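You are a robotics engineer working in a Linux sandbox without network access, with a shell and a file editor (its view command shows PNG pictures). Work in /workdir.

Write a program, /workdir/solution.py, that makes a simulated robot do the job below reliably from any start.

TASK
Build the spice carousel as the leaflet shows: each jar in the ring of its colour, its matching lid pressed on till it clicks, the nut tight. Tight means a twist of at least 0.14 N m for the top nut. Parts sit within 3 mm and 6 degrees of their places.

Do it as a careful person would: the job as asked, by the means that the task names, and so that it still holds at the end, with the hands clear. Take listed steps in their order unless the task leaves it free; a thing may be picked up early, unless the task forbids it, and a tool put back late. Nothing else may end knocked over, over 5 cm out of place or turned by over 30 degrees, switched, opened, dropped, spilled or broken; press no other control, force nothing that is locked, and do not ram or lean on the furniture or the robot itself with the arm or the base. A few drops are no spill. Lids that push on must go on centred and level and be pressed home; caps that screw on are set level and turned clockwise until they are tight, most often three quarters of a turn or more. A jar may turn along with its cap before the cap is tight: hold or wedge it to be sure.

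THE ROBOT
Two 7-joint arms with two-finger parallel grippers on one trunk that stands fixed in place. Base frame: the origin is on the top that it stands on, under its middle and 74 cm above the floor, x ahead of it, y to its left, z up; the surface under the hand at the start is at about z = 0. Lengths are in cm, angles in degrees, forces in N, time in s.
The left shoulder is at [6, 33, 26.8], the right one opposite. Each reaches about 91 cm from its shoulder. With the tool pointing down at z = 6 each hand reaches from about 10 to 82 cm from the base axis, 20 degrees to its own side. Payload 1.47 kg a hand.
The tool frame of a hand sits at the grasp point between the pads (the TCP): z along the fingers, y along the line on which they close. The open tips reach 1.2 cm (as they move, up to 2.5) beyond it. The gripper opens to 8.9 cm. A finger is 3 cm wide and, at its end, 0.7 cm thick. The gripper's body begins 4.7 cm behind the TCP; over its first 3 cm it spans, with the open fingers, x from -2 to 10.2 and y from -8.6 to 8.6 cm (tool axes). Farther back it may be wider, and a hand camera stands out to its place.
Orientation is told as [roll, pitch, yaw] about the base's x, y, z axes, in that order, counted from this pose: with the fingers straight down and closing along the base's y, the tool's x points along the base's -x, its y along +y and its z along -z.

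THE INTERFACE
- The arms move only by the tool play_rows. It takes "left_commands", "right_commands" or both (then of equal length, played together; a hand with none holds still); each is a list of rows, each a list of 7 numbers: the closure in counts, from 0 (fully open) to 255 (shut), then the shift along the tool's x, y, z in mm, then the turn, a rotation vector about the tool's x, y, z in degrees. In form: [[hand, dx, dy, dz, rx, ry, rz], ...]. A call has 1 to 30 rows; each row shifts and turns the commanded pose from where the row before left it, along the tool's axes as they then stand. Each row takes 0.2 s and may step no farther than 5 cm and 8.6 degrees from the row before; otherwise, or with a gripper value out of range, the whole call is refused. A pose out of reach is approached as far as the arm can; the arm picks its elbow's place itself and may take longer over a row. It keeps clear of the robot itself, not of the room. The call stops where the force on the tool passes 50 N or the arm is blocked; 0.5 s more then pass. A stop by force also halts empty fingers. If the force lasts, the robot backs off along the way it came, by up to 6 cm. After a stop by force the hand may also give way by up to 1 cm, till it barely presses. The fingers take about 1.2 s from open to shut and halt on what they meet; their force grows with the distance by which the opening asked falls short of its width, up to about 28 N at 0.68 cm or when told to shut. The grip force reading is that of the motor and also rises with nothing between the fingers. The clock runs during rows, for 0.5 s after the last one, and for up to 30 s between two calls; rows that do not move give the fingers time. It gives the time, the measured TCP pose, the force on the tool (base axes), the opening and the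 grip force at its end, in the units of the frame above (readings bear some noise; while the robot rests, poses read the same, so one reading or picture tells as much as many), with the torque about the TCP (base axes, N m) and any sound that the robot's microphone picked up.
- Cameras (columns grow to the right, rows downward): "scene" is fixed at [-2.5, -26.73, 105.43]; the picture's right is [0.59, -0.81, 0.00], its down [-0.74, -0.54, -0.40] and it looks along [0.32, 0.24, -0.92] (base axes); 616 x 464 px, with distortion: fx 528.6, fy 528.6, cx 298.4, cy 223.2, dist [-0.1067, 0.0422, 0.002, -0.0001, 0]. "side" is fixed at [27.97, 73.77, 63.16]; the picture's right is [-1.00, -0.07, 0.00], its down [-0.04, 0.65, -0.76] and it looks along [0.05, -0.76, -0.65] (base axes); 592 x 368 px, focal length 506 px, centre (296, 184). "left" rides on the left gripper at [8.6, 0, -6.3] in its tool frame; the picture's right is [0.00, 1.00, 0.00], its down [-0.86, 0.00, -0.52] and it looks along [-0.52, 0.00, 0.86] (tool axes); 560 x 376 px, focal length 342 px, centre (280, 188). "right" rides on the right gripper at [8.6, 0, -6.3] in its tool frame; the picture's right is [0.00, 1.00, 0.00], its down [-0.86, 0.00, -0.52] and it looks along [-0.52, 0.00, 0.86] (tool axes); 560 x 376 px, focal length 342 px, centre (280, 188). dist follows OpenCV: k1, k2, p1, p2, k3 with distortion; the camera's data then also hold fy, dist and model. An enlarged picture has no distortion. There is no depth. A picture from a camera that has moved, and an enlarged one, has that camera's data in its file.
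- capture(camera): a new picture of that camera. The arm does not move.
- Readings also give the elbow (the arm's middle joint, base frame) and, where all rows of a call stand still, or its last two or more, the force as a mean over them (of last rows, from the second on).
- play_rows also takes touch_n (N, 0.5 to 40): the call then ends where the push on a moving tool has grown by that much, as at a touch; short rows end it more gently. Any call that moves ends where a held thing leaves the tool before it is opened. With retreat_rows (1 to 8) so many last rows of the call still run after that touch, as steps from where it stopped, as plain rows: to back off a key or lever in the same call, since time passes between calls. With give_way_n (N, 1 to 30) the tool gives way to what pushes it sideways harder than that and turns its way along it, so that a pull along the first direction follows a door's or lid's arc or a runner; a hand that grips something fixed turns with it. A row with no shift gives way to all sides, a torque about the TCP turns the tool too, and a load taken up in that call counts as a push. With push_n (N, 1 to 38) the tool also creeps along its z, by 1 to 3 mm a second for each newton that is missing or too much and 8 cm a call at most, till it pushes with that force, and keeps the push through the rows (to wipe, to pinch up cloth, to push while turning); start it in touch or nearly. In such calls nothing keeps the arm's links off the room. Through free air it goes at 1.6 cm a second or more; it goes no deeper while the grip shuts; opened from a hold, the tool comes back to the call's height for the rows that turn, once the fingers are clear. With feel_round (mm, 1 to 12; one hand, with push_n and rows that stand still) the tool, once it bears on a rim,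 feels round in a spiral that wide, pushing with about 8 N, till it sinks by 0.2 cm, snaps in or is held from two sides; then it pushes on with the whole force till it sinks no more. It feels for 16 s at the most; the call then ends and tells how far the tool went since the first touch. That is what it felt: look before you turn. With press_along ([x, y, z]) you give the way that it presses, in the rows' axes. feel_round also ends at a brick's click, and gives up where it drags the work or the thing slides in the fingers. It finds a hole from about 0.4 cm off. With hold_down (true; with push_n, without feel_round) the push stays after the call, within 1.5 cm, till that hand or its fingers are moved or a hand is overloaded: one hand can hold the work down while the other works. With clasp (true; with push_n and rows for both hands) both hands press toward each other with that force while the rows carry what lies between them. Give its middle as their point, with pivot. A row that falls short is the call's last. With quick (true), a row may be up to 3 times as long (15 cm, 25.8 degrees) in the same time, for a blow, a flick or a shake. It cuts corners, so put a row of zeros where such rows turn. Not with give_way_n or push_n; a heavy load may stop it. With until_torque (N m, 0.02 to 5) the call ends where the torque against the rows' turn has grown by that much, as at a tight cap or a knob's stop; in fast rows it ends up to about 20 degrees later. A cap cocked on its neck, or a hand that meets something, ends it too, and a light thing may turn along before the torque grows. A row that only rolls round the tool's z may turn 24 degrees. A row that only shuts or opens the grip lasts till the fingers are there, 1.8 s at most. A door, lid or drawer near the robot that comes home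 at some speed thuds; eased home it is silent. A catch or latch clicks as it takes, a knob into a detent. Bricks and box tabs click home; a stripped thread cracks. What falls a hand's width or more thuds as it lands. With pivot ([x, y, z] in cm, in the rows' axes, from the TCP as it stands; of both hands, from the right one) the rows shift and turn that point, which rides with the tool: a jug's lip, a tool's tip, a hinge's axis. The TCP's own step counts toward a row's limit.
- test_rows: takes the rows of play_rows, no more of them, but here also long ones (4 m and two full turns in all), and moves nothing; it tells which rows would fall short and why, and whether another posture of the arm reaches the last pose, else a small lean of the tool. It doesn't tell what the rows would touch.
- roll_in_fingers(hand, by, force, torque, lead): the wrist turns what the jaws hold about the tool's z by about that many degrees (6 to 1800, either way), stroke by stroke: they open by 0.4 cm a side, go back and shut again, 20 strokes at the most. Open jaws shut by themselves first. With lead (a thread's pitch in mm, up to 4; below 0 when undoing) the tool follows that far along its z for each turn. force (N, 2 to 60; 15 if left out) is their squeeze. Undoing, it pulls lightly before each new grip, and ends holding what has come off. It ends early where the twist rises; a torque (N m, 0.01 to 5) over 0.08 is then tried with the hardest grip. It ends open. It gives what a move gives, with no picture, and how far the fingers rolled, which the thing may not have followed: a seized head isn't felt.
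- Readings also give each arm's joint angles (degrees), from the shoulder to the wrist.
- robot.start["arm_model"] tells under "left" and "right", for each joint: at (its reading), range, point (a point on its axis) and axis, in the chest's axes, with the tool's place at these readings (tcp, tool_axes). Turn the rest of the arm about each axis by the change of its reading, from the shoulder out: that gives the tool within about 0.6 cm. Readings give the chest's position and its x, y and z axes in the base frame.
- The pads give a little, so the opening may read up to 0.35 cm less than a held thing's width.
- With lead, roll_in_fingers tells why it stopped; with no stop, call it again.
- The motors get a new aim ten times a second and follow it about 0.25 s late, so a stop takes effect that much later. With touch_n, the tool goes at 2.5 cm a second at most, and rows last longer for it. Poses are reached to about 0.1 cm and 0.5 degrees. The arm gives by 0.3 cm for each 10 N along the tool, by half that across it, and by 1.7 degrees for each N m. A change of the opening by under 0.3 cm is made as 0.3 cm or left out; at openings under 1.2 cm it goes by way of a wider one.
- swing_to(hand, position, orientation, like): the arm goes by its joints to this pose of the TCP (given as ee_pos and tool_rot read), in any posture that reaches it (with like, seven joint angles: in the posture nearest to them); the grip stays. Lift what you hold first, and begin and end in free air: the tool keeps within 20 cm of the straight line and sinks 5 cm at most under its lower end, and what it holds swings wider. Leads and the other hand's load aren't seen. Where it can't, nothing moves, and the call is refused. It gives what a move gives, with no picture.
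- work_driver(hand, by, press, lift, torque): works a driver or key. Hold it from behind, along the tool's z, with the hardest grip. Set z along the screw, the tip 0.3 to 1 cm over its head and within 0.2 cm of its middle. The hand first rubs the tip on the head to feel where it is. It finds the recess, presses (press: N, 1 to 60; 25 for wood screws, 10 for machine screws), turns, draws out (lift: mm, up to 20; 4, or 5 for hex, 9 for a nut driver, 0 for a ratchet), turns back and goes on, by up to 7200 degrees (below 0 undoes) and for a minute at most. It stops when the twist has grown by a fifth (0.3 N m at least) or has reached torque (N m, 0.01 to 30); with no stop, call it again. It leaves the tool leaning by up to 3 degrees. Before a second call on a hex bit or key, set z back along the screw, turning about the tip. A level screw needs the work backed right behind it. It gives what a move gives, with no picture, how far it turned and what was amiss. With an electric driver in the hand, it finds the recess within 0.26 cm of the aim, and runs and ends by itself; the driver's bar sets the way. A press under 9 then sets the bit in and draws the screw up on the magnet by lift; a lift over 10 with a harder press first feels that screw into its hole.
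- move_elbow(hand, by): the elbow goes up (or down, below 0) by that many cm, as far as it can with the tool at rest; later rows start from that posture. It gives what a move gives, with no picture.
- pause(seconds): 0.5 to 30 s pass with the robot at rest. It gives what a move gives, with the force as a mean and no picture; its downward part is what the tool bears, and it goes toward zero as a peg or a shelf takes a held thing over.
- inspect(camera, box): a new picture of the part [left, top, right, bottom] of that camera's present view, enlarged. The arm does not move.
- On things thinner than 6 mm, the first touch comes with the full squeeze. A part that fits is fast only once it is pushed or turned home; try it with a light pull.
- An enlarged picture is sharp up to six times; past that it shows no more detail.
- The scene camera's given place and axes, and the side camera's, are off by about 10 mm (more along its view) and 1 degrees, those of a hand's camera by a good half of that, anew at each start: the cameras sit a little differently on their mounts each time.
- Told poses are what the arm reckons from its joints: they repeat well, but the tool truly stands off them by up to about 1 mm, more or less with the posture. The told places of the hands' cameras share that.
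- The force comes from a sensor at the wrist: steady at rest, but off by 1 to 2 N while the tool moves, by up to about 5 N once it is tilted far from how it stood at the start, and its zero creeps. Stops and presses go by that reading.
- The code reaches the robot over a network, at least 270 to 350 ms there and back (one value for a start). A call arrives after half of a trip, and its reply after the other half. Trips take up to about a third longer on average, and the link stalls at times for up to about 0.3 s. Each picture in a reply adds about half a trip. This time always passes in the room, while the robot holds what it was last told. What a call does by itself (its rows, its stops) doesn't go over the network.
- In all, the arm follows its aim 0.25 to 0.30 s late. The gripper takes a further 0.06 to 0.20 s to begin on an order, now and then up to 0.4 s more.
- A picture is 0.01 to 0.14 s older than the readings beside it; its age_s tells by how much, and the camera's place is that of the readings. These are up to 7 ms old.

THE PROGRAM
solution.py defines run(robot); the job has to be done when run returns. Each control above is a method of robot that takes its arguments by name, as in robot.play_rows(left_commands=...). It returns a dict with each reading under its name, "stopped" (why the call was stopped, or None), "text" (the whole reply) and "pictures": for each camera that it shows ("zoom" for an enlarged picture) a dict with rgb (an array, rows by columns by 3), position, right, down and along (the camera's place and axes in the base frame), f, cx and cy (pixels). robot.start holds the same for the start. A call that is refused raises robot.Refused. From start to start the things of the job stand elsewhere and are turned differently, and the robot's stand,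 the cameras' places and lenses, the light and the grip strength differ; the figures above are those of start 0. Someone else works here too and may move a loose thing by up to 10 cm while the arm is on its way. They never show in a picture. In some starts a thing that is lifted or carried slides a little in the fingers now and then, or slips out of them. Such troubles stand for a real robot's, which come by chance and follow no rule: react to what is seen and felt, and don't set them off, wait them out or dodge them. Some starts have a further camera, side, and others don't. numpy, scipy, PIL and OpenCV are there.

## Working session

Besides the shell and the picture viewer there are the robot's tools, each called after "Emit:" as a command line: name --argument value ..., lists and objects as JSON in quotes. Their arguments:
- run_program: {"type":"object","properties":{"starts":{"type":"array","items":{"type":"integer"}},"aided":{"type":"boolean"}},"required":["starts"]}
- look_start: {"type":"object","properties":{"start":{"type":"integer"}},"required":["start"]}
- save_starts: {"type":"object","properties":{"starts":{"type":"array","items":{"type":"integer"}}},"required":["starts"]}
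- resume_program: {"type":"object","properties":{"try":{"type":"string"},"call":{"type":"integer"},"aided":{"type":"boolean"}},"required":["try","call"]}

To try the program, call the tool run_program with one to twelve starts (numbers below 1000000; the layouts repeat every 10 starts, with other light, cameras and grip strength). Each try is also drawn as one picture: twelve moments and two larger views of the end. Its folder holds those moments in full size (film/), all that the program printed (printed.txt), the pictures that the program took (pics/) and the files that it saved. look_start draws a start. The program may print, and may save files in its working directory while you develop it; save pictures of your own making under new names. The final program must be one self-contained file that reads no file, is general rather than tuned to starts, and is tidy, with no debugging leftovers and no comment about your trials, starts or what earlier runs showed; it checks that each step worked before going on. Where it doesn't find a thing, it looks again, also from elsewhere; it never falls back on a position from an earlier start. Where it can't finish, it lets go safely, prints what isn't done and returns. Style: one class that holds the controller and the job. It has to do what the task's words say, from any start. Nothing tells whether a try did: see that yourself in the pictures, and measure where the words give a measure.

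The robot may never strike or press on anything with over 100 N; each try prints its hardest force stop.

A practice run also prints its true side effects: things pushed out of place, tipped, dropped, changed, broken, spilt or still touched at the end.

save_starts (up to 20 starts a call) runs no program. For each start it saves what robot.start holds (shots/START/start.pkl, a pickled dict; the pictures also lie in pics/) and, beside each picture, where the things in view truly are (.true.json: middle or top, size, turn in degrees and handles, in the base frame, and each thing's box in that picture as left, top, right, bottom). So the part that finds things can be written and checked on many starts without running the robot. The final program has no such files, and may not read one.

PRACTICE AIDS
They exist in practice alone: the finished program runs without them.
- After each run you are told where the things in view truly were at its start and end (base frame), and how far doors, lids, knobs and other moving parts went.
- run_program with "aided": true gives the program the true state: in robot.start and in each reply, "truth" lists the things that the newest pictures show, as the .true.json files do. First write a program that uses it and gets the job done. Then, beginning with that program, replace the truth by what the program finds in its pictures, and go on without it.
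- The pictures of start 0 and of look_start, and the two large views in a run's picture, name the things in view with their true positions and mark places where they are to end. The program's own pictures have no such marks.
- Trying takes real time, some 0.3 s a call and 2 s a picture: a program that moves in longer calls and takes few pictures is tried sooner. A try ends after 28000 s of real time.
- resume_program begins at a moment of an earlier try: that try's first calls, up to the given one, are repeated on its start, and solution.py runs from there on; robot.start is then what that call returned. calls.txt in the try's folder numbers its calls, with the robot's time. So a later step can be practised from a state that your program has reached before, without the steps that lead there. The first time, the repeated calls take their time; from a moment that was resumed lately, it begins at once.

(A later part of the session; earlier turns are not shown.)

```bash
cd /workdir; cat src/p1_head.py src/p2_motion.py
```

```text
"""Builds the spice carousel in the leaflet's order: washer, turntable, sleeve, nut, jars, lids.

Lengths are in cm and angles in degrees. A pose is [x, y, z, roll, tilt, yaw] of a TCP in the base frame;
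a thing's pos is the middle of its underside. Everything is found with the two hand cameras.
"""
from contextlib import suppress
from itertools import product
from types import SimpleNamespace as Record

import cv2
import numpy as np
from scipy.ndimage import maximum_filter
from scipy.optimize import linear_sum_assignment
from scipy.spatial.transform import Rotation

# The robot.
SIDE = {'left': 1, 'right': -1}
OTHER = {'left': 'right', 'right': 'left'}
SHOULDER = {'left': np.array([6., 33., 26.8]), 'right': np.array([6., -33., 26.8])}
LENS, GAZE = np.array([8.6, 0., -6.3]), np.array([-.516, 0., .857])
WIDEST = 8.88
# The stands of the shoulders and of the trunk, as upright cylinders (x, y, radius, bottom, top).
STANDS = [(6., y, radius, 0., top) for y in (-33., 33.) for radius, top in ((6.4, 1.2), (4.8, 22.))]
STANDS += [(0., 0., 5.1, 0., 5.8), (0., 0., 2.2, 0., 100.)] + [(x, 0., 3.2, 5.8, 10.3) for x in (-4.5, 0., 2.7, 5.3)]
UP = np.array([0., 0., 1.])
CRUISE = 22.5
WALL = -69.  # The table stands in a corner, with a wall to the right.
PARK = {'left': np.array([20., 55., 30., 0., 0., 60.]), 'right': np.array([30., -55., 30., 0., 0., -120.])}
CENTRE = {'left': np.array([32., 7., 32., 0., 0., 115.]), 'right': np.array([32., -7., 32., 0., 0., -115.])}
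POSTURE = [45, -15, 0, 115, 0, 80, 0]  # Joint angles at CENTRE, with the elbow up.
# Looks over the table: place looked at, distance, yaw and tilt.
SURVEY = {
    'left': [((32, 28), 46, 15, 20), ((27, 7), 46, 70, 20), ((14, 8), 46, 120, 10), ((16, 18), 44, 170, 10),
             ((31, 24), 46, 215, 20), ((37, 14), 34, 160, 0), ((38, 28), 46, 110, 20)],
    'right': [((36, -15), 44, -5, 20), ((28, -32), 46, -90, 20), ((18, -14), 46, -130, 10), ((21, -36), 42, -180, 10),
              ((32, -30), 44, -260, 15), ((38, -38), 33, -170, 0), ((37, -12), 34, -90, 5)],
}

# The parts. solids: (radius, bottom, top). rims: circles that show as edges, (radius, height, side), where
# side 1 is the half that faces the camera, -1 the other half and 0 both. face: the circle that is searched for.
SHAPES = {
    'foot': Record(solids=[(7., 0., 1.14), (.5, 1.8, 15.3), (.4, 15.3, 16.7)], face=(7., 1.14),
                   rims=[(7., 1.14, -1), (7., .29, 1)]),
    'washer': Record(solids=[(2.7, 0., 1.)], face=(2.66, .96),
                     rims=[(2.54, 1., 0), (2.62, .66, 1), (2.62, .33, 1), (2.6, .05, 1)]),
    'turntable': Record(solids=[(11.2, 0., .8), (1.6, .8, 4.)], face=(2.42, 1.8),
                        rims=[(11.16, .72, -1), (1.57, 3.87, 0), (.54, 3.92, 0)]),
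    'ring': Record(solids=[], rims=[(2.61, 1.8, -1), (2.56, .8, 1), (2.24, 1.8, 1), (2.3, .8, -1)]),
    'sleeve': Record(solids=[(1.3, 0., 8.45)], face=(1.28, 8.35), rims=[(1.28, 8.3, 0), (.54, 8.3, 0), (1.3, 0., 1)]),
    'nut': Record(solids=[(1.2, 0., 1.8), (1.72, 1.8, 3.3)], face=(1.72, 2.9),
                  rims=[(1.72, 3., 0), (1.72, 1.8, 1), (1.2, 0., 1)]),
    'jar': Record(solids=[(2.15, 0., 6.1), (2.05, 6.1, 6.9), (1.86, 6.9, 8.05)], face=(1.84, 8.),
                  rims=[(1.86, 7.94, -1), (1.8, 8.03, 1), (1.91, 6.93, 1), (2.15, 6.14, 1), (2.17, 5., 1), (2.17, 2.26, 1),
                        (2.1, .05, 1)]),
    'hole': Record(solids=[], rims=[(.18, 8.05, 0)]),
    'lid': Record(solids=[(2.25, 0., 1.6)], face=(2.23, 1.55), rims=[(2.22, 1.49, -1), (2.19, 0., 0), (1.87, 0., 0)]),
}
# How they are held: width between the pads, opening round it, height of the TCP over the underside, depth down the
# fingers at which the thing's axis crosses them, tilts of the tool and top speed (cm a row). The long rod has to
# pass beside the gripper, so the washer and the turntable are held aslant.
GRIPS = {
    'washer': Record(width=5.35, opening=6.4, height=2.4, lead=.9, tilts=(-34, -17, 0), step=3.),
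    'turntable': Record(width=3.15, opening=4.6, height=4.05, lead=1.84, tilts=(-33,), step=1.6),
    'sleeve': Record(width=2.55, opening=4., height=8.2, lead=1.17, tilts=(0, -20, -33), step=3.),
    'nut': Record(width=3.52, opening=5., height=3.3, lead=1.2, tilts=(0, -20, -33), step=3.),
    'jar': Record(width=4.23, opening=5.4, height=6.9, lead=1.2, tilts=(0, -20, -33), step=3.),
    'lid': Record(width=4.48, opening=5.8, height=2.55, lead=.9, tilts=(0, -20, -33), step=3.),
    # A part on its side is taken across or lengthwise, at one of some distances from its underside.
    'jar across': Record(width=4.23, opening=5.4, height=3.1, lead=1.2, tilts=(-30, 0, 57), at=(5.2, 2.8)),
    'sleeve across': Record(width=2.55, opening=4., height=2.3, lead=1.2, tilts=(-30, 0, 57), at=(5.5, 3.)),
    'lid across': Record(width=4.48, opening=5.8, height=3.2, lead=1.2, tilts=(-30, 0, 57), at=(2.,)),
    'jar lengthwise': Record(width=8.05, opening=WIDEST, height=2.4, lead=.3, tilts=(0, -20, -33, 45), at=(4.02,)),
    'sleeve lengthwise': Record(width=8.45, opening=WIDEST, height=1.6, lead=.3, tilts=(0, -20, -33, 45), at=(4.22,)),
}
# Where they go, as heights of the underside: for a last look, where it meets its guide, where it comes to rest, and home.
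# A part that stops within play of its rest is in.
SEATS = {
    'foot': Record(home=0.),
    'washer': Record(peek=18., entry=16.7, rest=1.8, home=1.8, play=2.9),
    'turntable': Record(peek=18., entry=16.7, rest=2.8, home=2.8, play=.5),
    'sleeve': Record(peek=18., entry=16.7, rest=6.8, home=6.8, play=.5),
    'nut': Record(peek=18., entry=16.7, rest=16.15, home=15.36, play=.3),
    'jar': Record(peek=6.6, entry=4.6, rest=3.6, home=3.6, play=.5),
    'lid': Record(peek=15.4, entry=11.65, rest=10.8, home=10.6, play=.4),
}
RING_PITCH, HOLE_PITCH = 8.3, .87
KINDS = ('turntable', 'foot', 'jar', 'nut', 'sleeve', 'washer', 'lid')  # the most telling first
# Hue, saturation and lightness (Lab) of the eight colours.
COLOURS = {'red': (37, 1., 45), 'orange': (56, .9, 55), 'yellow': (86, .75, 68), 'green': (134, .7, 45),
           'blue': (281, .55, 35), 'purple': (324, .7, 35), 'black': (70, .15, 28), 'white': (80, .15, 65)}
ORDER = ['washer', 'turntable', 'sleeve', 'nut'] + [f'{colour} {kind}' for kind in ('jar', 'lid') for colour in COLOURS]
GRID = .1
TRAY_FLOOR, TRAY_RIM = .4, 1.2
FLOOR = .25  # Things stand on the table or on a tray.
MAP_CORNER, MAP_CELL = np.array([-10., -70.]), .2


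def wrap(angle, period=360.):
    return (angle + period / 2) % period - period / 2


def unit(degrees):
    """Level unit vectors at these bearings."""
    a = np.radians(degrees)
    return np.stack([np.cos(a), np.sin(a), 0 * a], -1)


def turn(vector):
    return Rotation.from_rotvec(vector, degrees=True).as_matrix()


def ramp(value, zero, one):
    return np.clip((value - zero) / (one - zero), 0, 1)


def apart(a, b):
    """Distance as seen from above."""
    return np.linalg.norm(np.asarray(a)[..., :2] - np.asarray(b)[..., :2], axis=-1)


def bearing(origin, point):
    return np.degrees(np.arctan2(point[..., 1] - origin[1], point[..., 0] - origin[0]))


def axes_of(pose):
    return Rotation.from_euler('xyz', pose[..., 3:], degrees=True).as_matrix() @ np.diag([-1., 1., -1.])


def tip_depth(opening):
    """How far the fingertips reach beyond the TCP."""
    return np.sqrt(5.5 ** 2 - (opening / 2 - .9) ** 2) - 2.99


def gripper_points(opening):
    """Points all over the gripper, in the tool's axes."""
    half, tip = opening / 2, tip_depth(opening)
    boxes = [((-1.5, half, tip - 4), (1.5, half + .7, tip)), ((-.8, half, tip - 4.4), (.8, half + 1.4, tip - .5)),
             ((-1.3, half, tip - 6), (1.3, half + 3, tip - 4.4)), ((-1.3, half, -7.5), (1.3, half + 4.7, -4.2)),
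             ((-2, 0, -9), (2, 5.3, -4.7)), ((-3.4, 0, -15), (3.4, 5.3, -9)), ((-5.3, 0, -12), (-2.5, 2.5, -8.3)),
             ((7.6, 0, -9.4), (11.2, 1.6, -5.7)), ((3.5, 0, -12), (8, 1.2, -8.5)),
             ((-3.5, 0, -28), (3.5, 3.5, -15))]
    points = [p for low, high in boxes for p in product(*(np.linspace(a, b, int((b - a) / 1.6) + 2) for a, b in zip(low, high)))]
    return np.vstack([points, np.multiply(points, [1, -1, 1])])


def backed(pose, height):
    """A pose drawn back till the TCP is at a height: along the fingers, or more steeply where they lie flat."""
    along = axes_of(np.r_[pose[:4], np.clip(pose[4], -35, 35), pose[5]])[:, 2]
    return pose + np.r_[along * (height - pose[2]) / along[2], 0, 0, 0]


def grasp_pose(kind, pos, tilt, yaw):
    """The pose that holds a thing standing at pos. Beside a shoulder's stand, the fingers take less of it."""
    grip, sin, cos = GRIPS[kind], np.sin(np.radians(tilt)), np.cos(np.radians(tilt))
    height = max(grip.height, tip_depth(grip.width) * cos + 1.5 * abs(sin) + .1)
    shy = 1.4 * ramp(min(apart(pos, shoulder) for shoulder in SHOULDER.values()), 11., 9.8)
    return np.r_[pos + height * UP + (grip.lead + shy) * sin * unit(yaw), 0, tilt, yaw]


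def upright(thing):
    return thing.rot[2, 2] > .6


def lying(thing):
    return abs(thing.rot[2, 2]) <= .6


def length(thing):
    return SHAPES[thing.kind].solids[-1][2]


def girth(thing):
    return SHAPES[thing.kind].solids[0][0]


def footing(thing, at=None):
    """Where a thing stands or, if it lies on its side, the place under its axis at a distance from its underside."""
    if lying(thing):
        return thing.pos + (at or length(thing) / 2) * thing.rot[:, 2] - girth(thing) * UP
    return thing.pos if upright(thing) else thing.pos + length(thing) * thing.rot[:, 2]


def cylinders_of(thing):
    """A thing as upright cylinders (x, y, radius, bottom, top)."""
    if lying(thing):
        places = [footing(thing, at) for at in np.linspace(.2, .8, 5) * length(thing)]
        return [(x, y, girth(thing), z, z + 2 * girth(thing)) for x, y, z in places]
    x, y, z = footing(thing)
    return [(x, y, radius, z + bottom, z + top) for radius, bottom, top in SHAPES[thing.kind].solids]


def righting_tilt(axis):
    """The tilt of the tool that stands an axis upright, which is given in the tool's axes; None if there is none."""
    return np.degrees(np.arctan2(axis[0], -axis[2])) if abs(axis[1]) < .7 else None


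def rightable(axis):
    tilt = righting_tilt(axis)
    return tilt is not None and -50 < tilt < 78


def viewpoint(target, distance, yaw, tilt):
    """The pose whose camera looks at a place on the table."""
    pose = np.array([*target[:2], 0., 0., tilt, yaw])
    return pose - np.r_[axes_of(pose) @ (LENS + distance * GAZE), 0, 0, 0]


def project(view, points):
    q = (points - view.eye) @ view.axes
    return view.centre + view.f * q[..., :2] / np.maximum(q[..., 2:], .5)


def cast(view, pixel, height):
    """Where the ray through a pixel meets a level plane."""
    ray = view.axes @ np.r_[(pixel - view.centre) / view.f, 1.]
    return view.eye + ray * (height - view.eye[2]) / min(ray[2], -.01)


def sample(image, pixels):
    flat = pixels.reshape(-1, 2).astype(np.float32)
    values = cv2.remap(image, np.resize(flat, (len(flat) // 1000 + 1, 1000, 2)), None, cv2.INTER_LINEAR)
    return values.reshape((-1,) + image.shape[2:])[:len(flat)].reshape(pixels.shape[:-1] + image.shape[2:])


def hidden(points, eye, cylinders):
    """Which points the upright cylinders (x, y, radius, bottom, top) hide from the eye."""
    c = np.reshape(cylinders, (1, -1, 5))
    ray = (eye - points)[:, None]
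    rise = np.where(abs(ray[..., 2]) < 1e-6, 1e-6, ray[..., 2])
    first, last = np.sort([(c[..., 3] + .1 - points[:, 2:]) / rise, (c[..., 4] - .1 - points[:, 2:]) / rise], 0).clip(0, 1)
    off = c[..., :2] - points[:, None, :2]
    t = ((off * ray[..., :2]).sum(-1) / ((ray[..., :2] ** 2).sum(-1) + 1e-9)).clip(first, last)
    return ((last > first) & (apart(t[..., None] * ray, off) < c[..., 2] - .1)).any(1)


def hull(pos, rot, solid, margin):
    """Points that enclose a solid (radius, bottom, top) of a thing."""
    radius, bottom, top = solid
    circle = (radius + margin) * unit(np.arange(0, 360, 10))
    return pos + np.vstack([circle + (bottom - margin) * UP, circle + (top + margin) * UP]) @ rot.T


def saturation(lab):
    return np.hypot(lab[..., 1], lab[..., 2]) / (lab[..., 0] + 10)


def colour_gap(lab, colour):
    """How unlike a named colour Lab values are; below 1 is a match."""
    hue, depth, lightness = COLOURS[colour]
    if depth < .3:
        beyond = (lab[..., 0] - lightness) * (1 if colour == 'black' else -1)
        return np.hypot(np.maximum(saturation(lab) - depth, 0) / .3, np.maximum(beyond, 0) / 30)
    off = wrap(np.degrees(np.arctan2(lab[..., 2], lab[..., 1])) - hue)
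    return np.hypot(off / 22, np.maximum(depth - saturation(lab), 0) / (.65 * depth))




class Carousel:
    """The controller and the job. One hand works at a time; a step that goes wrong raises RuntimeError."""

    def __init__(self, robot):
        self.robot, self.state = robot, robot.start
        self.hand, self.held = 'right', None
        self.closure = dict.fromkeys(SIDE, 0)
        self.mount = {hand: np.zeros(7) for hand in SIDE}
        self.things, self.last_seen, self.rings = {}, {}, {}
        self.snags, self.clicked = [], False
        self.trays, self.leaflet = None, None

    # ------------------------------------------------------------------ moving

    def reading(self, name):
        return np.array(self.state[f'{self.hand}_{name}'], float)

    def pose(self):
        """The working hand's pose, with the yaw counted on through the wrist's whole range."""
        pose = np.r_[self.reading('ee_pos'), self.reading('tool_rot')]
        rough = bearing(SHOULDER[self.hand], pose) + SIDE[self.hand] * (self.reading('joint angles')[6] + 160)
        pose[5] = rough + wrap(pose[5] - rough)
        return pose

    def call(self, control, **arguments):
        """Runs a control, listens for a click and keeps track of the held thing."""
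        try:
            self.state = getattr(self.robot, control)(**arguments)
        except self.robot.Refused as refusal:
            raise RuntimeError(f'{control} was refused: {refusal}') from refusal
        self.clicked |= 'snap' in self.state['text']
        thing = self.held
        if thing:
            pose = self.pose()
            thing.frame = axes_of(pose)
            thing.pos, thing.rot = pose[:3] + thing.frame @ thing.offset, thing.frame @ thing.attitude
            if 'left the tool' in self.state['text'] or self.reading('opening') < GRIPS[thing.grip].width - 1.:
                self.held = None
                self.lose(thing)
                raise RuntimeError(f'the {thing.name} slipped out of the fingers')
        return self.state

    def play(self, steps, **options):
        rows = [[self.closure[self.hand], *map(float, step)] for step in steps]
        return self.call('play_rows', **{self.hand + '_commands': rows}, **options)

    def set_fingers(self, opening):
        self.closure[self.hand] = round(255 * (1 - opening / WIDEST))
        self.play(np.zeros((1, 6)))

    def steps(self, poses, step):
        """Rows through poses. They bend round the robot's stands, and a jar or lid round the rod."""
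        keep_out = [(SHOULDER[self.hand], 24.), (np.zeros(3), 20.)]
        if self.held and self.held.colour:
            keep_out.append((self.base().pos, 7.))
        path, t = [self.pose()], np.linspace(0, 1, 101)
        for goal in poses:
            line, along = path[-1] + np.outer(t, goal - path[-1]), unit(bearing(path[-1], goal))
            across = np.cross(UP, along)
            for centre, radius in keep_out:
                radius, aside = min(radius, *apart(line[[0, -1]], centre)), (line[:, :3] - centre) @ across
                needed = np.sqrt((radius ** 2 - ((line[:, :3] - centre) @ along) ** 2).clip(0))
                line[:, :3] += np.outer((needed - abs(aside)).clip(0), np.copysign(1, aside[50]) * across)
            swing = bearing(SHOULDER[self.hand], line)
            line[:, 5] += swing - swing[0] - t * (swing[-1] - swing[0])
            change = np.diff(line, axis=0, prepend=line[:1])
            rows = np.cumsum(np.maximum(np.linalg.norm(change[:, :3], axis=1), np.linalg.norm(change[:, 3:], axis=1) / 1.8) / step + 1e-9)
            marks = np.linspace(0, rows[-1], int(rows[-1]) + 2)[1:]
            path += list(np.transpose([np.interp(marks, rows, column) for column in line.T]))
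        path = np.array(path)
        axes = axes_of(path)
        return np.c_[10 * np.einsum('ni,nij->nj', np.diff(path[:, :3], axis=0), axes[:-1]),
                     Rotation.from_matrix(axes[:-1].transpose(0, 2, 1) @ axes[1:]).as_rotvec(degrees=True)]

    def move(self, *poses, step=None, **options):
        """Moves through poses. With touch_n, it returns False where the move ended short."""
        steps = self.steps(poses, step or (GRIPS[self.held.kind].step if self.held else 4.5))
        for first in range(0, len(steps), 30):
            stopped = self.play(steps[first:first + 30], **options)['stopped']
            if stopped or 'out of reach' in self.state['text'] and np.linalg.norm(self.pose()[:3] - poses[-1][:3]) > .5:
                if options:
                    return False
                raise RuntimeError(stopped or 'a pose was out of reach')
        return True

    def shift(self, by, **options):
        return self.move(self.pose() + np.r_[by, 0, 0, 0], **options)

    def route(self, goal):
        """The way to a pose over all that stands on the table."""
        start, level = self.pose(), self.cruise(self.held.kind if self.held else None)
        return [np.r_[pose[:2], level, pose[3:]] for pose in (start, goal) if pose[2] < level - .5] + [goal]

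    @staticmethod
    def cruise(kind):
        return CRUISE if kind in (None, 'jar') else max(CRUISE, GRIPS[kind].height + 19.5)

    def travel(self, goal):
        self.move(*self.route(goal))

    def can_reach(self, *poses):
        rows = [[self.closure[self.hand], *map(float, step)] for step in self.steps(self.route(poses[0]) + list(poses[1:]), 15.)]
        try:
            return 'fall short' not in self.robot.test_rows(**{self.hand + '_commands': rows})['text']
        except self.robot.Refused:
            return False

    def withdraw(self):
        """Draws the hand back along its fingers, up to the cruising height."""
        if self.pose()[2] < CRUISE - .5:
            self.move(backed(self.pose(), CRUISE))

    def guarded(self, pose, touch=5):
        """Goes down to a pose, and stops where the hand or its load meets something."""
        if not self.move(pose, step=.5, touch_n=touch):
            self.snags.append(pose)
            raise RuntimeError('the hand met something on its way down')

    def twisted(self):
        return not self.held and abs(self.reading('joint angles')[2]) > 70

    def untwist(self):
        """Takes a twisted or cramped arm by its joints to a good posture, over the middle of the table."""
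        goal = CENTRE[self.hand] + self.held_tilt()
        if self.can_reach(goal):
            self.travel(goal)
        else:
            self.shift(max(goal[2] - self.pose()[2], 1.) * UP, touch_n=10)
        with suppress(self.robot.Refused):
            self.state = self.robot.swing_to(hand=self.hand, position=goal[:3].tolist(), orientation=goal[3:].tolist(), like=POSTURE)

    def held_tilt(self):
        return np.array([0., 0., 0., 0., self.pose()[4] if self.held else 0., 0.])

    def park(self):
        goal = PARK[self.hand] + self.held_tilt()
        if self.twisted() or not self.can_reach(goal):
            self.untwist()
        self.travel(goal)

    def use(self, hand):
        if hand != self.hand:
            self.park()
            self.hand = hand

    # ------------------------------------------------------------------ choosing how to hold

    def inside(self, points):
        """How far points lie inside (above 0) or outside a tray."""
        return sample(self.trays, (points[..., :2] - MAP_CORNER) / MAP_CELL)

    def floor(self, pos):
        return FLOOR if self.trays is None else TRAY_FLOOR * (self.inside(pos) > 0)

    def room(self, poses, points, pos, but):
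        """For poses that differ in yaw alone, the least gap between points in the tool's axes and what stands round pos."""
        world = poses[:, None, :3] + points @ axes_of(poses).transpose(0, 2, 1)
        height, low = world[0, :, 2], np.argsort(world[0, :, 2])[:200]
        # The leaflet leans back from just behind the farthest thing.
        gap = np.minimum(self.leaflet + .55 * height - world[..., 0], world[..., 1] - WALL).min(1)
        # A tray's rim is shunned but rules nothing out, since the map is rough and the fingers come down gently.
        rim = np.maximum(np.sign(self.inside(pos)) * self.inside(world[:, low]) - .35, height[low] - TRAY_RIM).min(1)
        gap = np.minimum(gap, np.maximum(rim, .2 + .03 * rim))
        rings = [(*t.pos[:2], 10.9, t.pos[2], t.pos[2] + 1.8) for t in self.things.values()
                 if t.kind == 'turntable' and t.state != 'held' and t.name not in but]
        spread = apart(world[0], pos)
        for x, y, radius, bottom, top in self.cylinders(but) + STANDS + rings:
            beyond = np.maximum(bottom - height, height - top)
            near = (beyond < 1.3) & (abs(spread - apart(pos, (x, y))) < radius + 1.3)
            beside = np.hypot(world[:, near, 0] - x, world[:, near, 1] - y) - radius
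            gap = np.minimum(gap, np.maximum(beside, beyond[near]).min(1, initial=9.))
        return gap

    def stances(self, hand, kind, pos, tilts, but, rises=(0.,)):
        """The ways for a hand to hold a thing standing at pos, with their costs. A rise is a grip so much higher up."""
        grip, shoulder, found = GRIPS[kind], SHOULDER[hand], []
        gripper, around = gripper_points(grip.opening), np.arange(20, 296, 5)
        swept = np.vstack([gripper - back * UP for back in (0, 2, 5, 9)])
        yaws = bearing(shoulder, pos) + SIDE[hand] * around
        for tilt, rise in product(tilts, rises):
            poses = np.array([grasp_pose(kind, pos + rise * UP, tilt, yaw) for yaw in yaws])
            room = self.room(poses, swept, pos, but)
            wrists = np.array([poses[:, :3] - back * axes_of(poses)[:, :, 2] for back in (25, 45)])
            wrist = np.linalg.norm(wrists[0] - shoulder, axis=1)
            cost = 3 * ramp(room, 1.2, .1) ** 2 + 4 * ramp(room, .4, .1) + abs(tilt) / 30 + 2 * rise
            cost += ramp(wrist, 24, 17) + 4 * ramp(wrist, 19.7, 17.5) + 2 * ramp(wrist, 55, 72) + 2 * ramp(-SIDE[hand] * pos[1], 0, 25)
            cost += 3 * ramp(apart(wrists, (0, 0)).min(0), 18, 11) + 4 * ramp(wrists[..., 0].min(0), 8, -2)
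            cost += 6 * ramp(apart(wrists, SHOULDER[OTHER[hand]]).min(0), 26, 18) + 9 * ramp(wrists[..., 1].min(0) - WALL, 12, 2)
            cost += .5 * ramp(abs(around - 157), 100, 140) + ramp(apart(pos, shoulder), 17, 11) * abs(around - 180) / 30
            cost += abs(yaws - self.pose()[5]) / 500 if hand == self.hand else .6
            for snag in self.snags:
                cost += 3 * (apart(snag, pos) < 2) * (abs(snag[4] - tilt) < 5) * ramp(abs(wrap(yaws - snag[5], 180)), 50, 20)
            found += [Record(cost=cost[k], hand=hand, grip=kind, pos=pos, pose=poses[k], tilt=tilt, yaw=yaws[k], rise=rise)
                      for k in np.flatnonzero((room > .1) & (wrist > 16.5) & (wrist < 72))]
        return found

    def choose(self, stances, thing):
        """The best of the stances that the arm can reach; its hand becomes the working one."""
        if self.twisted():
            self.untwist()
        for tests in (6, 24):
            costs = np.array([stance.cost for stance in stances])
            for _ in range(min(len(stances), tests)):
                best = stances[np.argmin(costs)]
                self.use(best.hand)
                away = backed(best.pose, CRUISE)
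                if self.can_reach(np.r_[best.pose[:2], self.cruise(thing.kind), best.pose[3:]] if self.held else away, best.pose, away):
                    return best
                costs += [((s.hand, s.tilt) == (best.hand, best.tilt)) * (1 + 50 * (abs(s.yaw - best.yaw) < 12)) for s in stances]
            self.park()
        raise RuntimeError(f'there is no room or reach for the {thing.name}')

    def carry_pose(self, pos, tilt, yaw):
        """The pose that stands the held thing upright at pos."""
        axes = axes_of(np.r_[pos, 0, tilt, yaw])
        axis = axes @ self.held.attitude[:, 2]
        lean = min(np.degrees(np.arccos(axis[2].clip(-1, 1))), 35.)
        axes = turn(lean * unit(bearing(np.zeros(3), axis) - 90)) @ axes
        angles = Rotation.from_matrix(axes @ np.diag([-1., 1., -1.])).as_euler('xyz', degrees=True)
        return np.r_[pos - axes @ self.held.offset, angles[:2], yaw + wrap(angles[2] - yaw)]
```

```bash
cd /workdir; cat src/p3_vision.py
```

```text
    # ------------------------------------------------------------------ pictures

    def look(self):
        """Takes a picture with the working hand's camera."""
        picture = self.robot.capture(camera=self.hand)['pictures'][self.hand]
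        u, _, vt = np.linalg.svd(np.array([picture['right'], picture['down'], picture['along']]).T)
        rgb = cv2.GaussianBlur(picture['rgb'].astype(np.float32) / 255, (0, 0), .7)
        view = Record(hand=self.hand, pose=self.pose(), opening=self.reading('opening'),
                      lab=cv2.cvtColor(rgb, cv2.COLOR_RGB2Lab), centre=np.array([picture['cx'], picture['cy']]) - .5,
                      told=(np.array(picture['position'], float), u @ vt, picture['f']))
        self.remount(view)
        return view

    def remount(self, view):
        """Corrects a view's camera by the calibration, and marks what the fingers leave clear."""
        place, axes, f = view.told
        mount = self.mount[view.hand]
        view.eye, view.axes, view.f = place + axes @ mount[:3], axes @ turn(mount[3:6]), f * (1 + mount[6])
        view.clear = np.zeros(view.lab.shape[:2], np.float32)
        view.clear[3:-3, 3:-3] = 1
        half, tip, slack = view.opening / 2, tip_depth(view.opening), .1 if mount.any() else .6
        for side in (-1, 1):
            section = (half - slack, tip + slack), (half + 1.1 + slack, tip + slack), (half - slack, tip - 4), (half + 2.5, tip - 4.5)
            corners = np.array([(x, side * y, z) for x in (-1.5 - slack, 1.5 + slack) for y, z in section])
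            self.blank(view, view.pose[:3] + corners @ axes_of(view.pose).T)

    @staticmethod
    def blank(view, points):
        cv2.fillConvexPoly(view.clear, cv2.convexHull(project(view, points).round().astype(np.int32)), 0)

    def cylinders(self, but=()):
        """The solids of all things that stand somewhere."""
        return [c for t in self.things.values() if t.state != 'held' and t.name not in but for c in cylinders_of(t)]

    def visible(self, view, points, but=()):
        return (sample(view.clear, project(view, points)) > .9) & ~hidden(points, view.eye, self.cylinders(but))

    @staticmethod
    def flatten(view, height, middle, reach):
        """The picture as a map of a level plane: its corner, colours, edge directions and valid part."""
        rows, columns = view.clear.shape
        seen = np.array([cast(view, np.array(c), height)[:2] for c in product((0, columns), (0, rows))])
        low = np.maximum(seen.min(0), np.subtract(middle[:2], reach))
        high = np.maximum(np.minimum(seen.max(0), np.add(middle[:2], reach)), low + 1)
        xs, ys = np.arange(low[0], high[0], GRID), np.arange(low[1], high[1], GRID)
        pixels = project(view, np.stack(np.broadcast_arrays(xs[None], ys[:, None], height), -1)).astype(np.float32)
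        blur = GRID / 2 * view.f / np.linalg.norm(view.eye - [*middle[:2], height])
        lab = cv2.remap(cv2.GaussianBlur(view.lab, (0, 0), blur) if blur > .7 else view.lab, pixels, None, cv2.INTER_LINEAR)
        valid = cv2.erode(cv2.remap(view.clear, pixels, None, cv2.INTER_NEAREST), np.ones((3, 3)))
        dx, dy = (cv2.Sobel(lab, -1, a, 1 - a, scale=1 / 8) for a in (1, 0))
        xx, yy, xy = (cv2.transform(a * b, np.ones((1, 3))) for a, b in ((dx, dx), (dy, dy), (dx, dy)))
        return Record(low=low, lab=lab, valid=valid, edges=((xx - yy) + 2j * xy) / (xx + yy + 1) * valid)

    @staticmethod
    def around(image, radius, order=0, width=.08):
        """At each place of a map, the mean over a circle round it, weighted by a harmonic of the bearing."""
        t = np.arange(-int(radius / GRID) - 4, int(radius / GRID) + 5) * GRID
        z = t[None] + 1j * t[:, None]
        kernel = np.exp(-.5 * ((abs(z) - radius) / width) ** 2)
        kernel = kernel / kernel.sum() * np.exp(-1j * order * np.angle(z))
        pairs = [(image.real, kernel.real)] + ([(-image.imag, kernel.imag)] if np.iscomplexobj(image) else [])
        return sum(cv2.filter2D(a.astype(np.float32), -1, b, borderType=cv2.BORDER_CONSTANT) for a, b in pairs)

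    def detect(self, view, kind, middle=(27., -5.), reach=(29., 60.), floor=FLOOR):
        """Places where the view shows the top of a thing of this kind, the likeliest first."""
        radius, top = SHAPES[kind].face
        plan = self.flatten(view, floor + top, middle, np.add(reach, radius + RING_PITCH * (kind == 'turntable')))
        score = self.around(plan.edges, radius, 2, .15 if kind in ('turntable', 'foot', 'nut') else .08)
        score /= np.maximum(self.around(plan.valid, radius), .75)
        if kind == 'turntable':
            rings = np.maximum(score - .3, 0)
            pattern = self.around(rings + 0j, RING_PITCH, 8, .15) + 1j * self.around(-1j * rings, RING_PITCH, 8, .15)
            score = np.tanh(abs(pattern) * 12)
        elif kind in ('washer', 'sleeve'):
            score = np.sqrt(score.clip(0) * self.around(plan.edges, .58, 2).clip(0))
        peaks = (score == maximum_filter(score, 21)) & (score > .35) & (plan.valid > 0)
        bearings, found = np.arange(0, 360, 10), []
        spokes = unit(bearings)[:, :2] / GRID
        for i, j in np.argwhere(peaks[1:-1, 1:-1]) + 1:
            cell = np.array([k + (a - c) / (2 * (a - 2 * b + c) - 1e-9)
                             for k, (a, b, c) in ((j, score[i, j - 1:j + 2]), (i, score[i - 1:i + 2, j]))])
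            face = np.median(sample(plan.lab, cell + .76 * radius * spokes), axis=0)
            core = sample(plan.lab, cell + .3 * spokes)[:, 0].mean()
            busy = sample(abs(plan.edges), cell + np.array([.25, .4, .55])[:, None, None] * radius * spokes).mean()
            grey, pierced = ramp(saturation(face), .45, .3), ramp(face[0] - core, 3, 12)
            hollow = ramp(np.median(sample(plan.lab, cell + .92 * radius * spokes)[:, 0]) - face[0], 5, 12)
            likeness = {'foot': grey * ramp(face[0], 65, 50), 'nut': grey * ramp(face[0], 50, 35), 'turntable': 1.,
                        'washer': grey * pierced, 'sleeve': (1 - grey) * pierced, 'lid': max(ramp(busy, .65, .3), .7 * hollow),
                        'jar': grey * ramp(face[0], 30, 45) * (.6 + .4 * ramp(busy, .15, .35))}[kind]
            holes = -sample(plan.lab, cell + HOLE_PITCH * spokes)[:, 0] @ np.exp(6j * np.radians(bearings))
            yaw = -np.angle(pattern[i, j], deg=True) / 8 if kind == 'turntable' else np.angle(holes, deg=True) / 6
            pos = np.r_[plan.low + GRID * cell, floor]
            if score[i, j] * likeness > .35 and (abs(pos[:2] - middle[:2]) < reach).all():
                found.append(Record(kind=kind, view=view, pos=pos, pixel=project(view, pos + top * UP),
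                                    score=score[i, j] * likeness, rot=turn(yaw * UP)))
        return sorted(found, key=lambda f: -f.score)

    def detect_fallen(self, view, kind, middle, reach):
        """Things of this kind, lying on their sides, that pairs of parallel edges in the view may belong to."""
        radius, top = SHAPES[kind].solids[0][0], SHAPES[kind].solids[-1][2]
        plan = self.flatten(view, FLOOR + radius, middle, reach)
        cells = np.stack(np.meshgrid(*map(np.arange, plan.valid.shape[::-1])), -1)
        slope = (plan.low + GRID * cells - view.eye[:2]) / (view.eye[2] - radius)
        offsets, headings, scores = np.stack(np.meshgrid(*[np.arange(-30, 31) * GRID] * 2), -1), np.arange(0, 180, 6), []
        for heading in headings:
            along, across = unit(heading + np.array([0, 90]))[:, :2]
            line = np.exp(-(offsets @ across / .15) ** 2) * (abs(offsets @ along) < .37 * top)
            lines = cv2.filter2D(-(plan.edges * np.exp(-2j * np.radians(heading))).real.astype(np.float32), -1, line / line.sum())
            half = radius / GRID * np.hypot(1, slope @ across)[..., None] * across
            scores.append(np.minimum(sample(lines, cells + half), sample(lines, cells - half)))
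        score, found = np.max(scores, 0), []
        for i, j in np.argwhere((score == maximum_filter(score, 21)) & (score > .4)):
            rot = turn(90 * unit(headings[np.argmax([s[i, j] for s in scores])] + 90))
            pos = np.r_[plan.low + GRID * cells[i, j], radius]
            found.append(Record(kind=kind, view=view, pos=pos + self.floor(pos) * UP - top / 2 * rot[:, 2], rot=rot, score=score[i, j]))
        return found

    # ------------------------------------------------------------------ fitting shapes to pictures

    def pieces(self, thing, holes):
        """The round shapes that a thing is made of or carries, with their places on it."""
        pieces = [(thing.kind, np.zeros(3))]
        if thing.kind == 'jar' and holes:
            pieces += [('hole', place) for place in np.vstack([np.zeros(3), HOLE_PITCH * unit(np.arange(0, 360, 60))])]
        if thing.kind == 'turntable':
            pieces += [('ring', RING_PITCH * unit(45 * k)) for k in range(8)]
        return pieces + [(rider.kind, self.seat(rider)) for rider in self.riders(thing)]

    def outline(self, thing, view, holes):
        """Points on the edges of a thing that the view should show, their directions and outward normals."""
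        eye, parts, solids = (view.eye - thing.pos) @ thing.rot, [], []
        for kind, place in self.pieces(thing, holes):
            for radius, height, side in SHAPES[kind].rims:
                out = unit(np.linspace(0, 360, int(np.clip(16 * radius, 8, 80)), endpoint=False))
                points = place + radius * out + height * UP
                facing = ((eye - points) * out).sum(1) / np.linalg.norm(eye - points, axis=1)
                parts.append(np.hstack([points, np.cross(UP, out), out])[side * facing >= .05 * abs(side)])
            for radius, bottom, top in SHAPES[kind].solids:
                solids.append((*place[:2], radius, place[2] + bottom, place[2] + top))
                if top - bottom > 1.2 and apart(eye, place) > 1.5 * radius:
                    spread = np.degrees(np.arccos(radius / apart(eye, place)))
                    for out in unit(bearing(place, eye) + np.array([-spread, spread])):
                        heights = np.arange(bottom + .3, top - .2, .35)
                        parts.append([np.r_[place + radius * out + h * UP, UP, out] for h in heights])
        parts = np.vstack(parts)
        parts = parts[~hidden(parts[:, :3], eye, solids)]
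        parts = parts[self.visible(view, thing.pos + parts[:, :3] @ thing.rot.T, [thing.name] + [r.name for r in self.riders(thing)])]
        return parts[:, :3], parts[:, 3:6], parts[:, 6:]

    def trace(self, thing, view, window):
        """Finds a thing's edges within a window (cm) of where they are expected."""
        points, along, out = self.outline(thing, view, holes=window < .2 and thing.state != 'held' and upright(thing))
        world = thing.pos + (points + thing.swell * out) @ thing.rot.T
        pixels = project(view, world)
        tangent = project(view, world + .01 * along @ thing.rot.T) - pixels
        tangent /= np.linalg.norm(tangent, axis=1, keepdims=True) + 1e-9
        normal = tangent[:, ::-1] * [1, -1]
        scale = view.f / np.linalg.norm(view.eye - (world.mean(0) if len(world) else thing.pos))
        width = max(2., round(window * scale))
        steps = np.arange(-width - 1, width + 1.1, .5)
        lines = pixels[:, None] + steps[:, None] * normal[:, None]
        profile = sum(sample(view.lab, lines + k * tangent[:, None]) for k in (-1, 0, 1)) / 3
        slope, steps = np.linalg.norm(profile[:, 2:] - profile[:, :-2], axis=2), steps[2:-2]
        peak = (slope[:, 1:-1] >= slope[:, 2:]) & (slope[:, 1:-1] >= slope[:, :-2])
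        best = np.argmax(peak * np.sqrt(slope[:, 1:-1]) * np.exp(-(steps / width) ** 2), axis=1)
        a, b, c = (slope[np.arange(len(best)), best + k] for k in range(3))
        offset = steps[best] + (.25 * (a - c) / np.minimum(a - 2 * b + c, -1e-6)).clip(-.5, .5)
        weight = ramp(b, .7, 3.) * (b >= np.maximum(a, c))
        return Record(thing=thing, view=view, points=points, out=out, normal=normal, weight=weight, soft=width / 3,
                      pixels=pixels + offset[:, None] * normal,
                      match=(ramp(b, .7, 1.5) * (weight > 0) * (abs(offset) < max(.8, .06 * scale))).sum() / max(len(b), 15))

    def adjust(self, things, marks, slack, calibrate):
        """One robust Gauss-Newton step of the things' poses, and maybe the camera mounts, toward the marks.

        slack says how far each thing may stray from its prior: shift, turn and a swelling of its radii.
        """
        first = {id(t): 14 + 7 * k for k, t in enumerate(things)}
        strayed = np.concatenate([self.mount[hand] * calibrate for hand in SIDE] + [t.strayed for t in things])
        mount_slack = np.array([1., 1., 1.5, 1., 1., 1., .002]) if calibrate else np.full(7, 1e-6)
        prior = np.concatenate([mount_slack] * 2 + [slack(t) for t in things]) ** -2.
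        blocks = []
        for m in marks:
            thing, view = m.thing, m.view
            arm = (m.points + thing.swell * m.out) @ thing.rot.T
            q = (thing.pos + arm - view.eye) @ view.axes
            lateral = (m.normal * q[:, :2]).sum(1) / q[:, 2]
            by_q = view.f / q[:, 2:] * np.c_[m.normal, -lateral]
            by_world = by_q @ view.axes.T
            jacobian = np.c_[-by_q, np.radians(np.cross(by_q, q)), view.f * lateral, by_world @ thing.frame,
                             np.radians(np.cross(arm, by_world)) @ thing.frame, (by_world * (m.out @ thing.rot.T)).sum(1)]
            columns = np.r_[np.arange(7) + 7 * (view.hand == 'right'), np.arange(7) + first[id(thing)]]
            miss = (m.normal * (project(view, thing.pos + arm) - m.pixels)).sum(1)
            blocks.append((jacobian, columns, miss, m.weight * 2 / np.sqrt(1 + m.weight.sum() / 20), m.soft))
        step = np.zeros(len(prior))
        for _ in range(5):
            hessian, gradient = np.diag(prior), prior * strayed
            for jacobian, columns, miss, weight, soft in blocks:
                weighted = jacobian.T * weight / (1 + ((miss + jacobian @ step[columns]) / soft) ** 2)
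                hessian[np.ix_(columns, columns)] += weighted @ jacobian
                gradient[columns] += weighted @ miss
            step = -np.linalg.solve(hessian, gradient)
        for thing in things:
            change = step[first[id(thing)]:][:7]
            thing.strayed = thing.strayed + change
            thing.pos, thing.rot = thing.pos + thing.frame @ change[:3], turn(thing.frame @ change[3:6]) @ thing.rot
            thing.swell += change[6]
        if calibrate:
            self.mount = {hand: self.mount[hand] + step[7 * k:7 * k + 7] for k, hand in enumerate(SIDE)}
            for view in {id(m.view): m.view for m in marks}.values():
                self.remount(view)

    def slack(self, thing):
        if thing.state == 'held':
            return np.array([.3, .05, .3, .2, .5, 2., .02] if thing.kind == 'sleeve' else [.3, .05, .3, .7, 3., 2., .02])
        if thing.state == 'fitted':
            rocking = .8 if any(t.kind == 'jar' and t.state == 'fitted' for t in self.things.values()) else .05
            return np.array([.3, .3, .06, rocking, rocking, 10., .02])
        if not upright(thing):
            return np.array([1., 1., .4, 6., 6., 10., .03])
        return np.array([1., 1., .02 if thing.kind == 'foot' else .25 if self.trays is None else .07, .01, .01, 10., .03])

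    def fit(self, things, windows=(.4, .3, .19, .12, .1), calibrate=False):
        """Fits things to the views that show them; returns the share of edges matched in the last one."""
        for thing in things:
            thing.strayed, thing.swell = np.zeros(7), 0.
        for window in windows:
            marks = [self.trace(thing, view, window) for thing in things for view in thing.views]
            self.adjust(things, marks, self.slack, calibrate)
        return self.matches(things[-1])[-1]

    def matches(self, thing):
        return [self.trace(thing, view, .15).match for view in thing.views]

    def best_fit(self, thing, starts):
        """Fits a thing from its pose and, unless that matches well, from others (pos, rot); keeps the best."""
        known, fits = thing.pos, []
        for thing.pos, thing.rot in [(thing.pos, thing.rot), *starts]:
            match = self.fit([thing])
            fits.append(Record(match=match, pos=thing.pos, rot=thing.rot))
            if match > .92:
                break
        best = max(fits, key=lambda fit: fit.match - .03 * np.linalg.norm(fit.pos - known))
        thing.pos, thing.rot = best.pos, best.rot
        return best.match

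    def shows(self, view, thing):
        """Whether a view shows a thing where it is thought to be; None if too little of it would show."""
        probe = Record(**{**vars(thing), 'views': [view]})
        if len(self.outline(probe, view, holes=False)[0]) < 30:
            return None
        return bool(self.fit([probe]) > .35 and apart(probe.pos, thing.pos) < (.5 if thing.state == 'fitted' else 1.))

    # ------------------------------------------------------------------ telling things and colours apart

    @staticmethod
    def new_thing(found):
        return Record(name=None, kind=found.kind, colour=None, state='loose', pos=found.pos.copy(), rot=found.rot,
                      views=[found.view], frame=np.eye(3), strayed=np.zeros(7), swell=0.)

    def tint(self, thing, points, views):
        """The median colour of points on a thing; views that show a jar's side count for more."""
        points, outward, colours = thing.pos + points @ thing.rot.T, (points * [1, 1, 0]) @ thing.rot.T, []
        for view in views:
            keep = self.visible(view, points, but=(thing.name,))
            if thing.kind == 'jar':
                sight = (view.eye - points) / np.linalg.norm(view.eye - points, axis=1, keepdims=True)
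                facing = (outward * sight).sum(1) / 2
                keep = np.repeat(np.arange(len(points)), (keep * (10 * facing).clip(0) ** 2).astype(int))
            colours.append(sample(view.lab, project(view, points[keep])))
        colours = np.vstack(colours)
        return np.median(colours, axis=0) if len(colours) else None

    def colour_gaps(self, thing, views):
        circle = unit(np.arange(0, 360, 10))
        tint = self.tint(thing, 2.07 * circle + 6.35 * UP if thing.kind == 'jar' else 1.4 * circle + 1.6 * UP, views)
        return np.array([1.5 if tint is None else colour_gap(tint, colour) for colour in COLOURS])

    def gather(self, found, reach):
        """Groups the finds of several views into things, those seen best first."""
        groups = []
        for f in sorted(found, key=lambda f: -f.score):
            top = SHAPES[f.kind].face[1]
            f.pos = cast(f.view, f.pixel, top + (0. if f.kind == 'foot' else self.floor(f.pos))) - top * UP
            near = [g for g in groups if g.kind == f.kind and apart(g.pos, f.pos) < reach]
            if not near:
                groups.append(self.new_thing(f))
                groups[-1].finds = [f]
            elif all(v is not f.view for v in near[0].views):
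                near[0].views.append(f.view)
                near[0].finds.append(f)
                near[0].pos = np.mean([other.pos for other in near[0].finds], axis=0)
        for group in groups:
            group.score = sum(f.score ** 2 for f in group.finds)
        return sorted(groups, key=lambda g: -g.score)

    def explained(self, thing):
        """Whether a find is the robot's stand, or lies where another thing is known to be."""
        taken = [c for c in STANDS + self.cylinders(but=(thing.name,)) if c[3] < cylinders_of(thing)[-1][4]]
        return any(apart(footing(thing), c) < c[2] + girth(thing) - 1. for c in taken)

    def take_stock(self, found, least_match=0.):
        """Names the things still missing among the finds of several views."""
        groups = [g for g in self.gather(found, .9) if len(g.views) > 1]
        for kind in KINDS:
            names = [f'{colour} {kind}' for colour in COLOURS] if kind in ('jar', 'lid') else [kind]
            wanted = [k for k, name in enumerate(names) if name not in self.things]
            choice = []
            for group in groups:
                if wanted and group.kind == kind and not self.explained(group) and all(apart(group.pos, g.pos) > 3.5 for g in choice):
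                    self.fit([group])
                    if kind == 'lid' and least_match:
                        self.upturn(group)
                    if np.mean(self.matches(group)) >= least_match:
                        choice.append(group)
            if not choice:
                continue
            gaps = np.array([self.colour_gaps(g, g.views)[wanted] if len(names) > 1 else [0.] for g in choice])
            cost = gaps.clip(0, 2) - np.array([np.log(g.score) for g in choice])[:, None]
            for i, j in zip(*linear_sum_assignment(cost)):
                if gaps[i, j] < (1.4 if kind == 'jar' else 1.):
                    thing = choice[i]
                    thing.name, thing.colour = names[wanted[j]], list(COLOURS)[wanted[j]] if len(names) > 1 else None
                    self.things[thing.name] = thing

    def upturn(self, lid):
        """Takes a lid to be upside down if the inner edge of its rim shows; tells whether it does."""
        probe = Record(**{**vars(lid), 'pos': lid.pos + length(lid) * UP, 'rot': turn([180, 0, 0])})
        self.fit([probe])
        if np.mean(self.matches(probe)) > .68:
            lid.pos, lid.rot = probe.pos, probe.rot
            log('  upturned', np.round(self.matches(probe), 2), probe.rot[:, 2].round(2))  #D
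        return not upright(lid)

    def take_fallen(self, name, views, place):
        """Looks for a part that lies on its side. A jar's top is its white end."""
        kind, colour = name.split()[-1], name.split()[0] if ' ' in name else None
        finds = sorted((f for view in views for f in self.detect_fallen(view, kind, place, 18)), key=lambda f: -f.score)
        guesses, fits = [guess for guess in map(self.new_thing, finds) if not self.explained(guess)], []
        for guess, flip, slide in product(guesses[:10], (0, 180), (-1.6, -.8, 0., .8, 1.6)):
            thing = Record(**{**vars(guess), 'name': name, 'colour': colour, 'views': views, 'rot': turn(flip * UP) @ guess.rot})
            thing.pos = guess.pos + length(thing) / 2 * (guess.rot[:, 2] - thing.rot[:, 2]) + slide * thing.rot[:, 2]
            self.fit([thing])
            thing.score = min(self.matches(thing))
            if kind == 'jar' and thing.score > .4:
                cap = self.tint(thing, 1.86 * unit(np.arange(0, 360, 10)) + 7.5 * UP, views)
                thing.score -= .2 * (cap is None or min(colour_gap(cap, 'white'), 1))
            if colour and thing.score > .4:
                thing.score -= self.colour_gaps(thing, views)[list(COLOURS).index(colour)] > 1.3
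            fits.append(thing)
        best = max(fits, key=lambda fit: fit.score, default=None)
        log('  fallen', name, best and (round(best.score, 2), footing(best).round(1)))  #D
        if best and best.score > (.42 if kind == 'jar' else .6):
            self.things[name] = best

    def calibrate(self, found):
        """Finds how the hand cameras truly sit, by making the views of the same things agree."""
        for reach, soft in ((2.5, 6.), (2.5, 3.), (1.2, 1.5), (.8, 1.)):
            groups = [g for g in self.gather([f for f in found if f.score > .6], reach) if len(g.views) > 2]
            marks = [Record(thing=g, view=f.view, points=np.tile(SHAPES[g.kind].face[1] * UP, (2, 1)), out=np.zeros((2, 3)),
                            normal=np.eye(2), pixels=f.pixel, weight=np.full(2, .3), soft=soft) for g in groups for f in g.finds]
            self.adjust(groups, marks, self.slack, True)
        self.take_stock(found)
        if not self.things:
            raise RuntimeError('no parts are to be seen')
        self.fit(list(self.things.values()), (.4, .3, .3, .19, .12, .1), calibrate=True)

    def map_trays(self, views):
        """Maps the trays, which are grey where the table is not."""
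        cells = np.stack(np.meshgrid(np.arange(400), np.arange(700)), -1) * MAP_CELL + MAP_CORNER
        coloured = grey = 0
        for view in views:
            bare = Record(**{**vars(view), 'clear': view.clear.copy()})
            for thing in self.things.values():
                for solid in SHAPES[thing.kind].solids:
                    self.blank(bare, hull(thing.pos, thing.rot, solid, .25))
            shade = (saturation(view.lab) - .28) * bare.clear
            shades = [sample(shade, project(view, np.insert(cells, 2, height, -1))) for height in (0., TRAY_RIM)]
            coloured, grey = coloured + (np.max(shades, 0) > 0), grey + (shades[0] < 0)
        table = cv2.morphologyEx(np.uint8(coloured > 1), cv2.MORPH_OPEN, np.ones((2, 2)))
        _, labels, stats, _ = cv2.connectedComponentsWithStats(table)
        table *= stats[labels, cv2.CC_STAT_AREA] * MAP_CELL ** 2 > 60
        open_ground = np.all([apart(cells, stand) > stand[2] + .5 for stand in STANDS], 0) & (table == 0)
        open_ground &= (cells[..., 0] > 9) & (cells[..., 0] < self.leaflet + .5)
        grey, trays = cv2.morphologyEx(np.uint8(open_ground & (grey > 1)), cv2.MORPH_OPEN, np.ones((4, 4))), np.zeros_like(table)
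        for contour in cv2.findContours(grey, cv2.RETR_EXTERNAL, cv2.CHAIN_APPROX_SIMPLE)[0]:
            if cv2.contourArea(cv2.convexHull(contour)) * MAP_CELL ** 2 > 250:
                box = cv2.boxPoints(cv2.minAreaRect(contour))
                cv2.fillConvexPoly(trays, cv2.convexHull(np.vstack([box, box + [2.5 / MAP_CELL, 0]]).round().astype(np.int32)), 1)
        trays[table > 0] = 0
        self.trays = MAP_CELL * (cv2.distanceTransform(trays, cv2.DIST_L2, 5) - cv2.distanceTransform(1 - trays, cv2.DIST_L2, 5))

    def read_rings(self):
        """Tells which ring of the turntable has which colour."""
        table, circle = self.things['turntable'], 2.43 * unit(np.arange(0, 360, 10)) + 1.8 * UP
        tints = [self.tint(table, RING_PITCH * unit(45 * k) + circle, table.views) for k in range(8)]
        gaps = np.array([[1.5 if tint is None else colour_gap(tint, colour) for tint in tints] for colour in COLOURS])
        self.rings = dict(zip(COLOURS, 45 * linear_sum_assignment(gaps.clip(0, 3))[1]))
```

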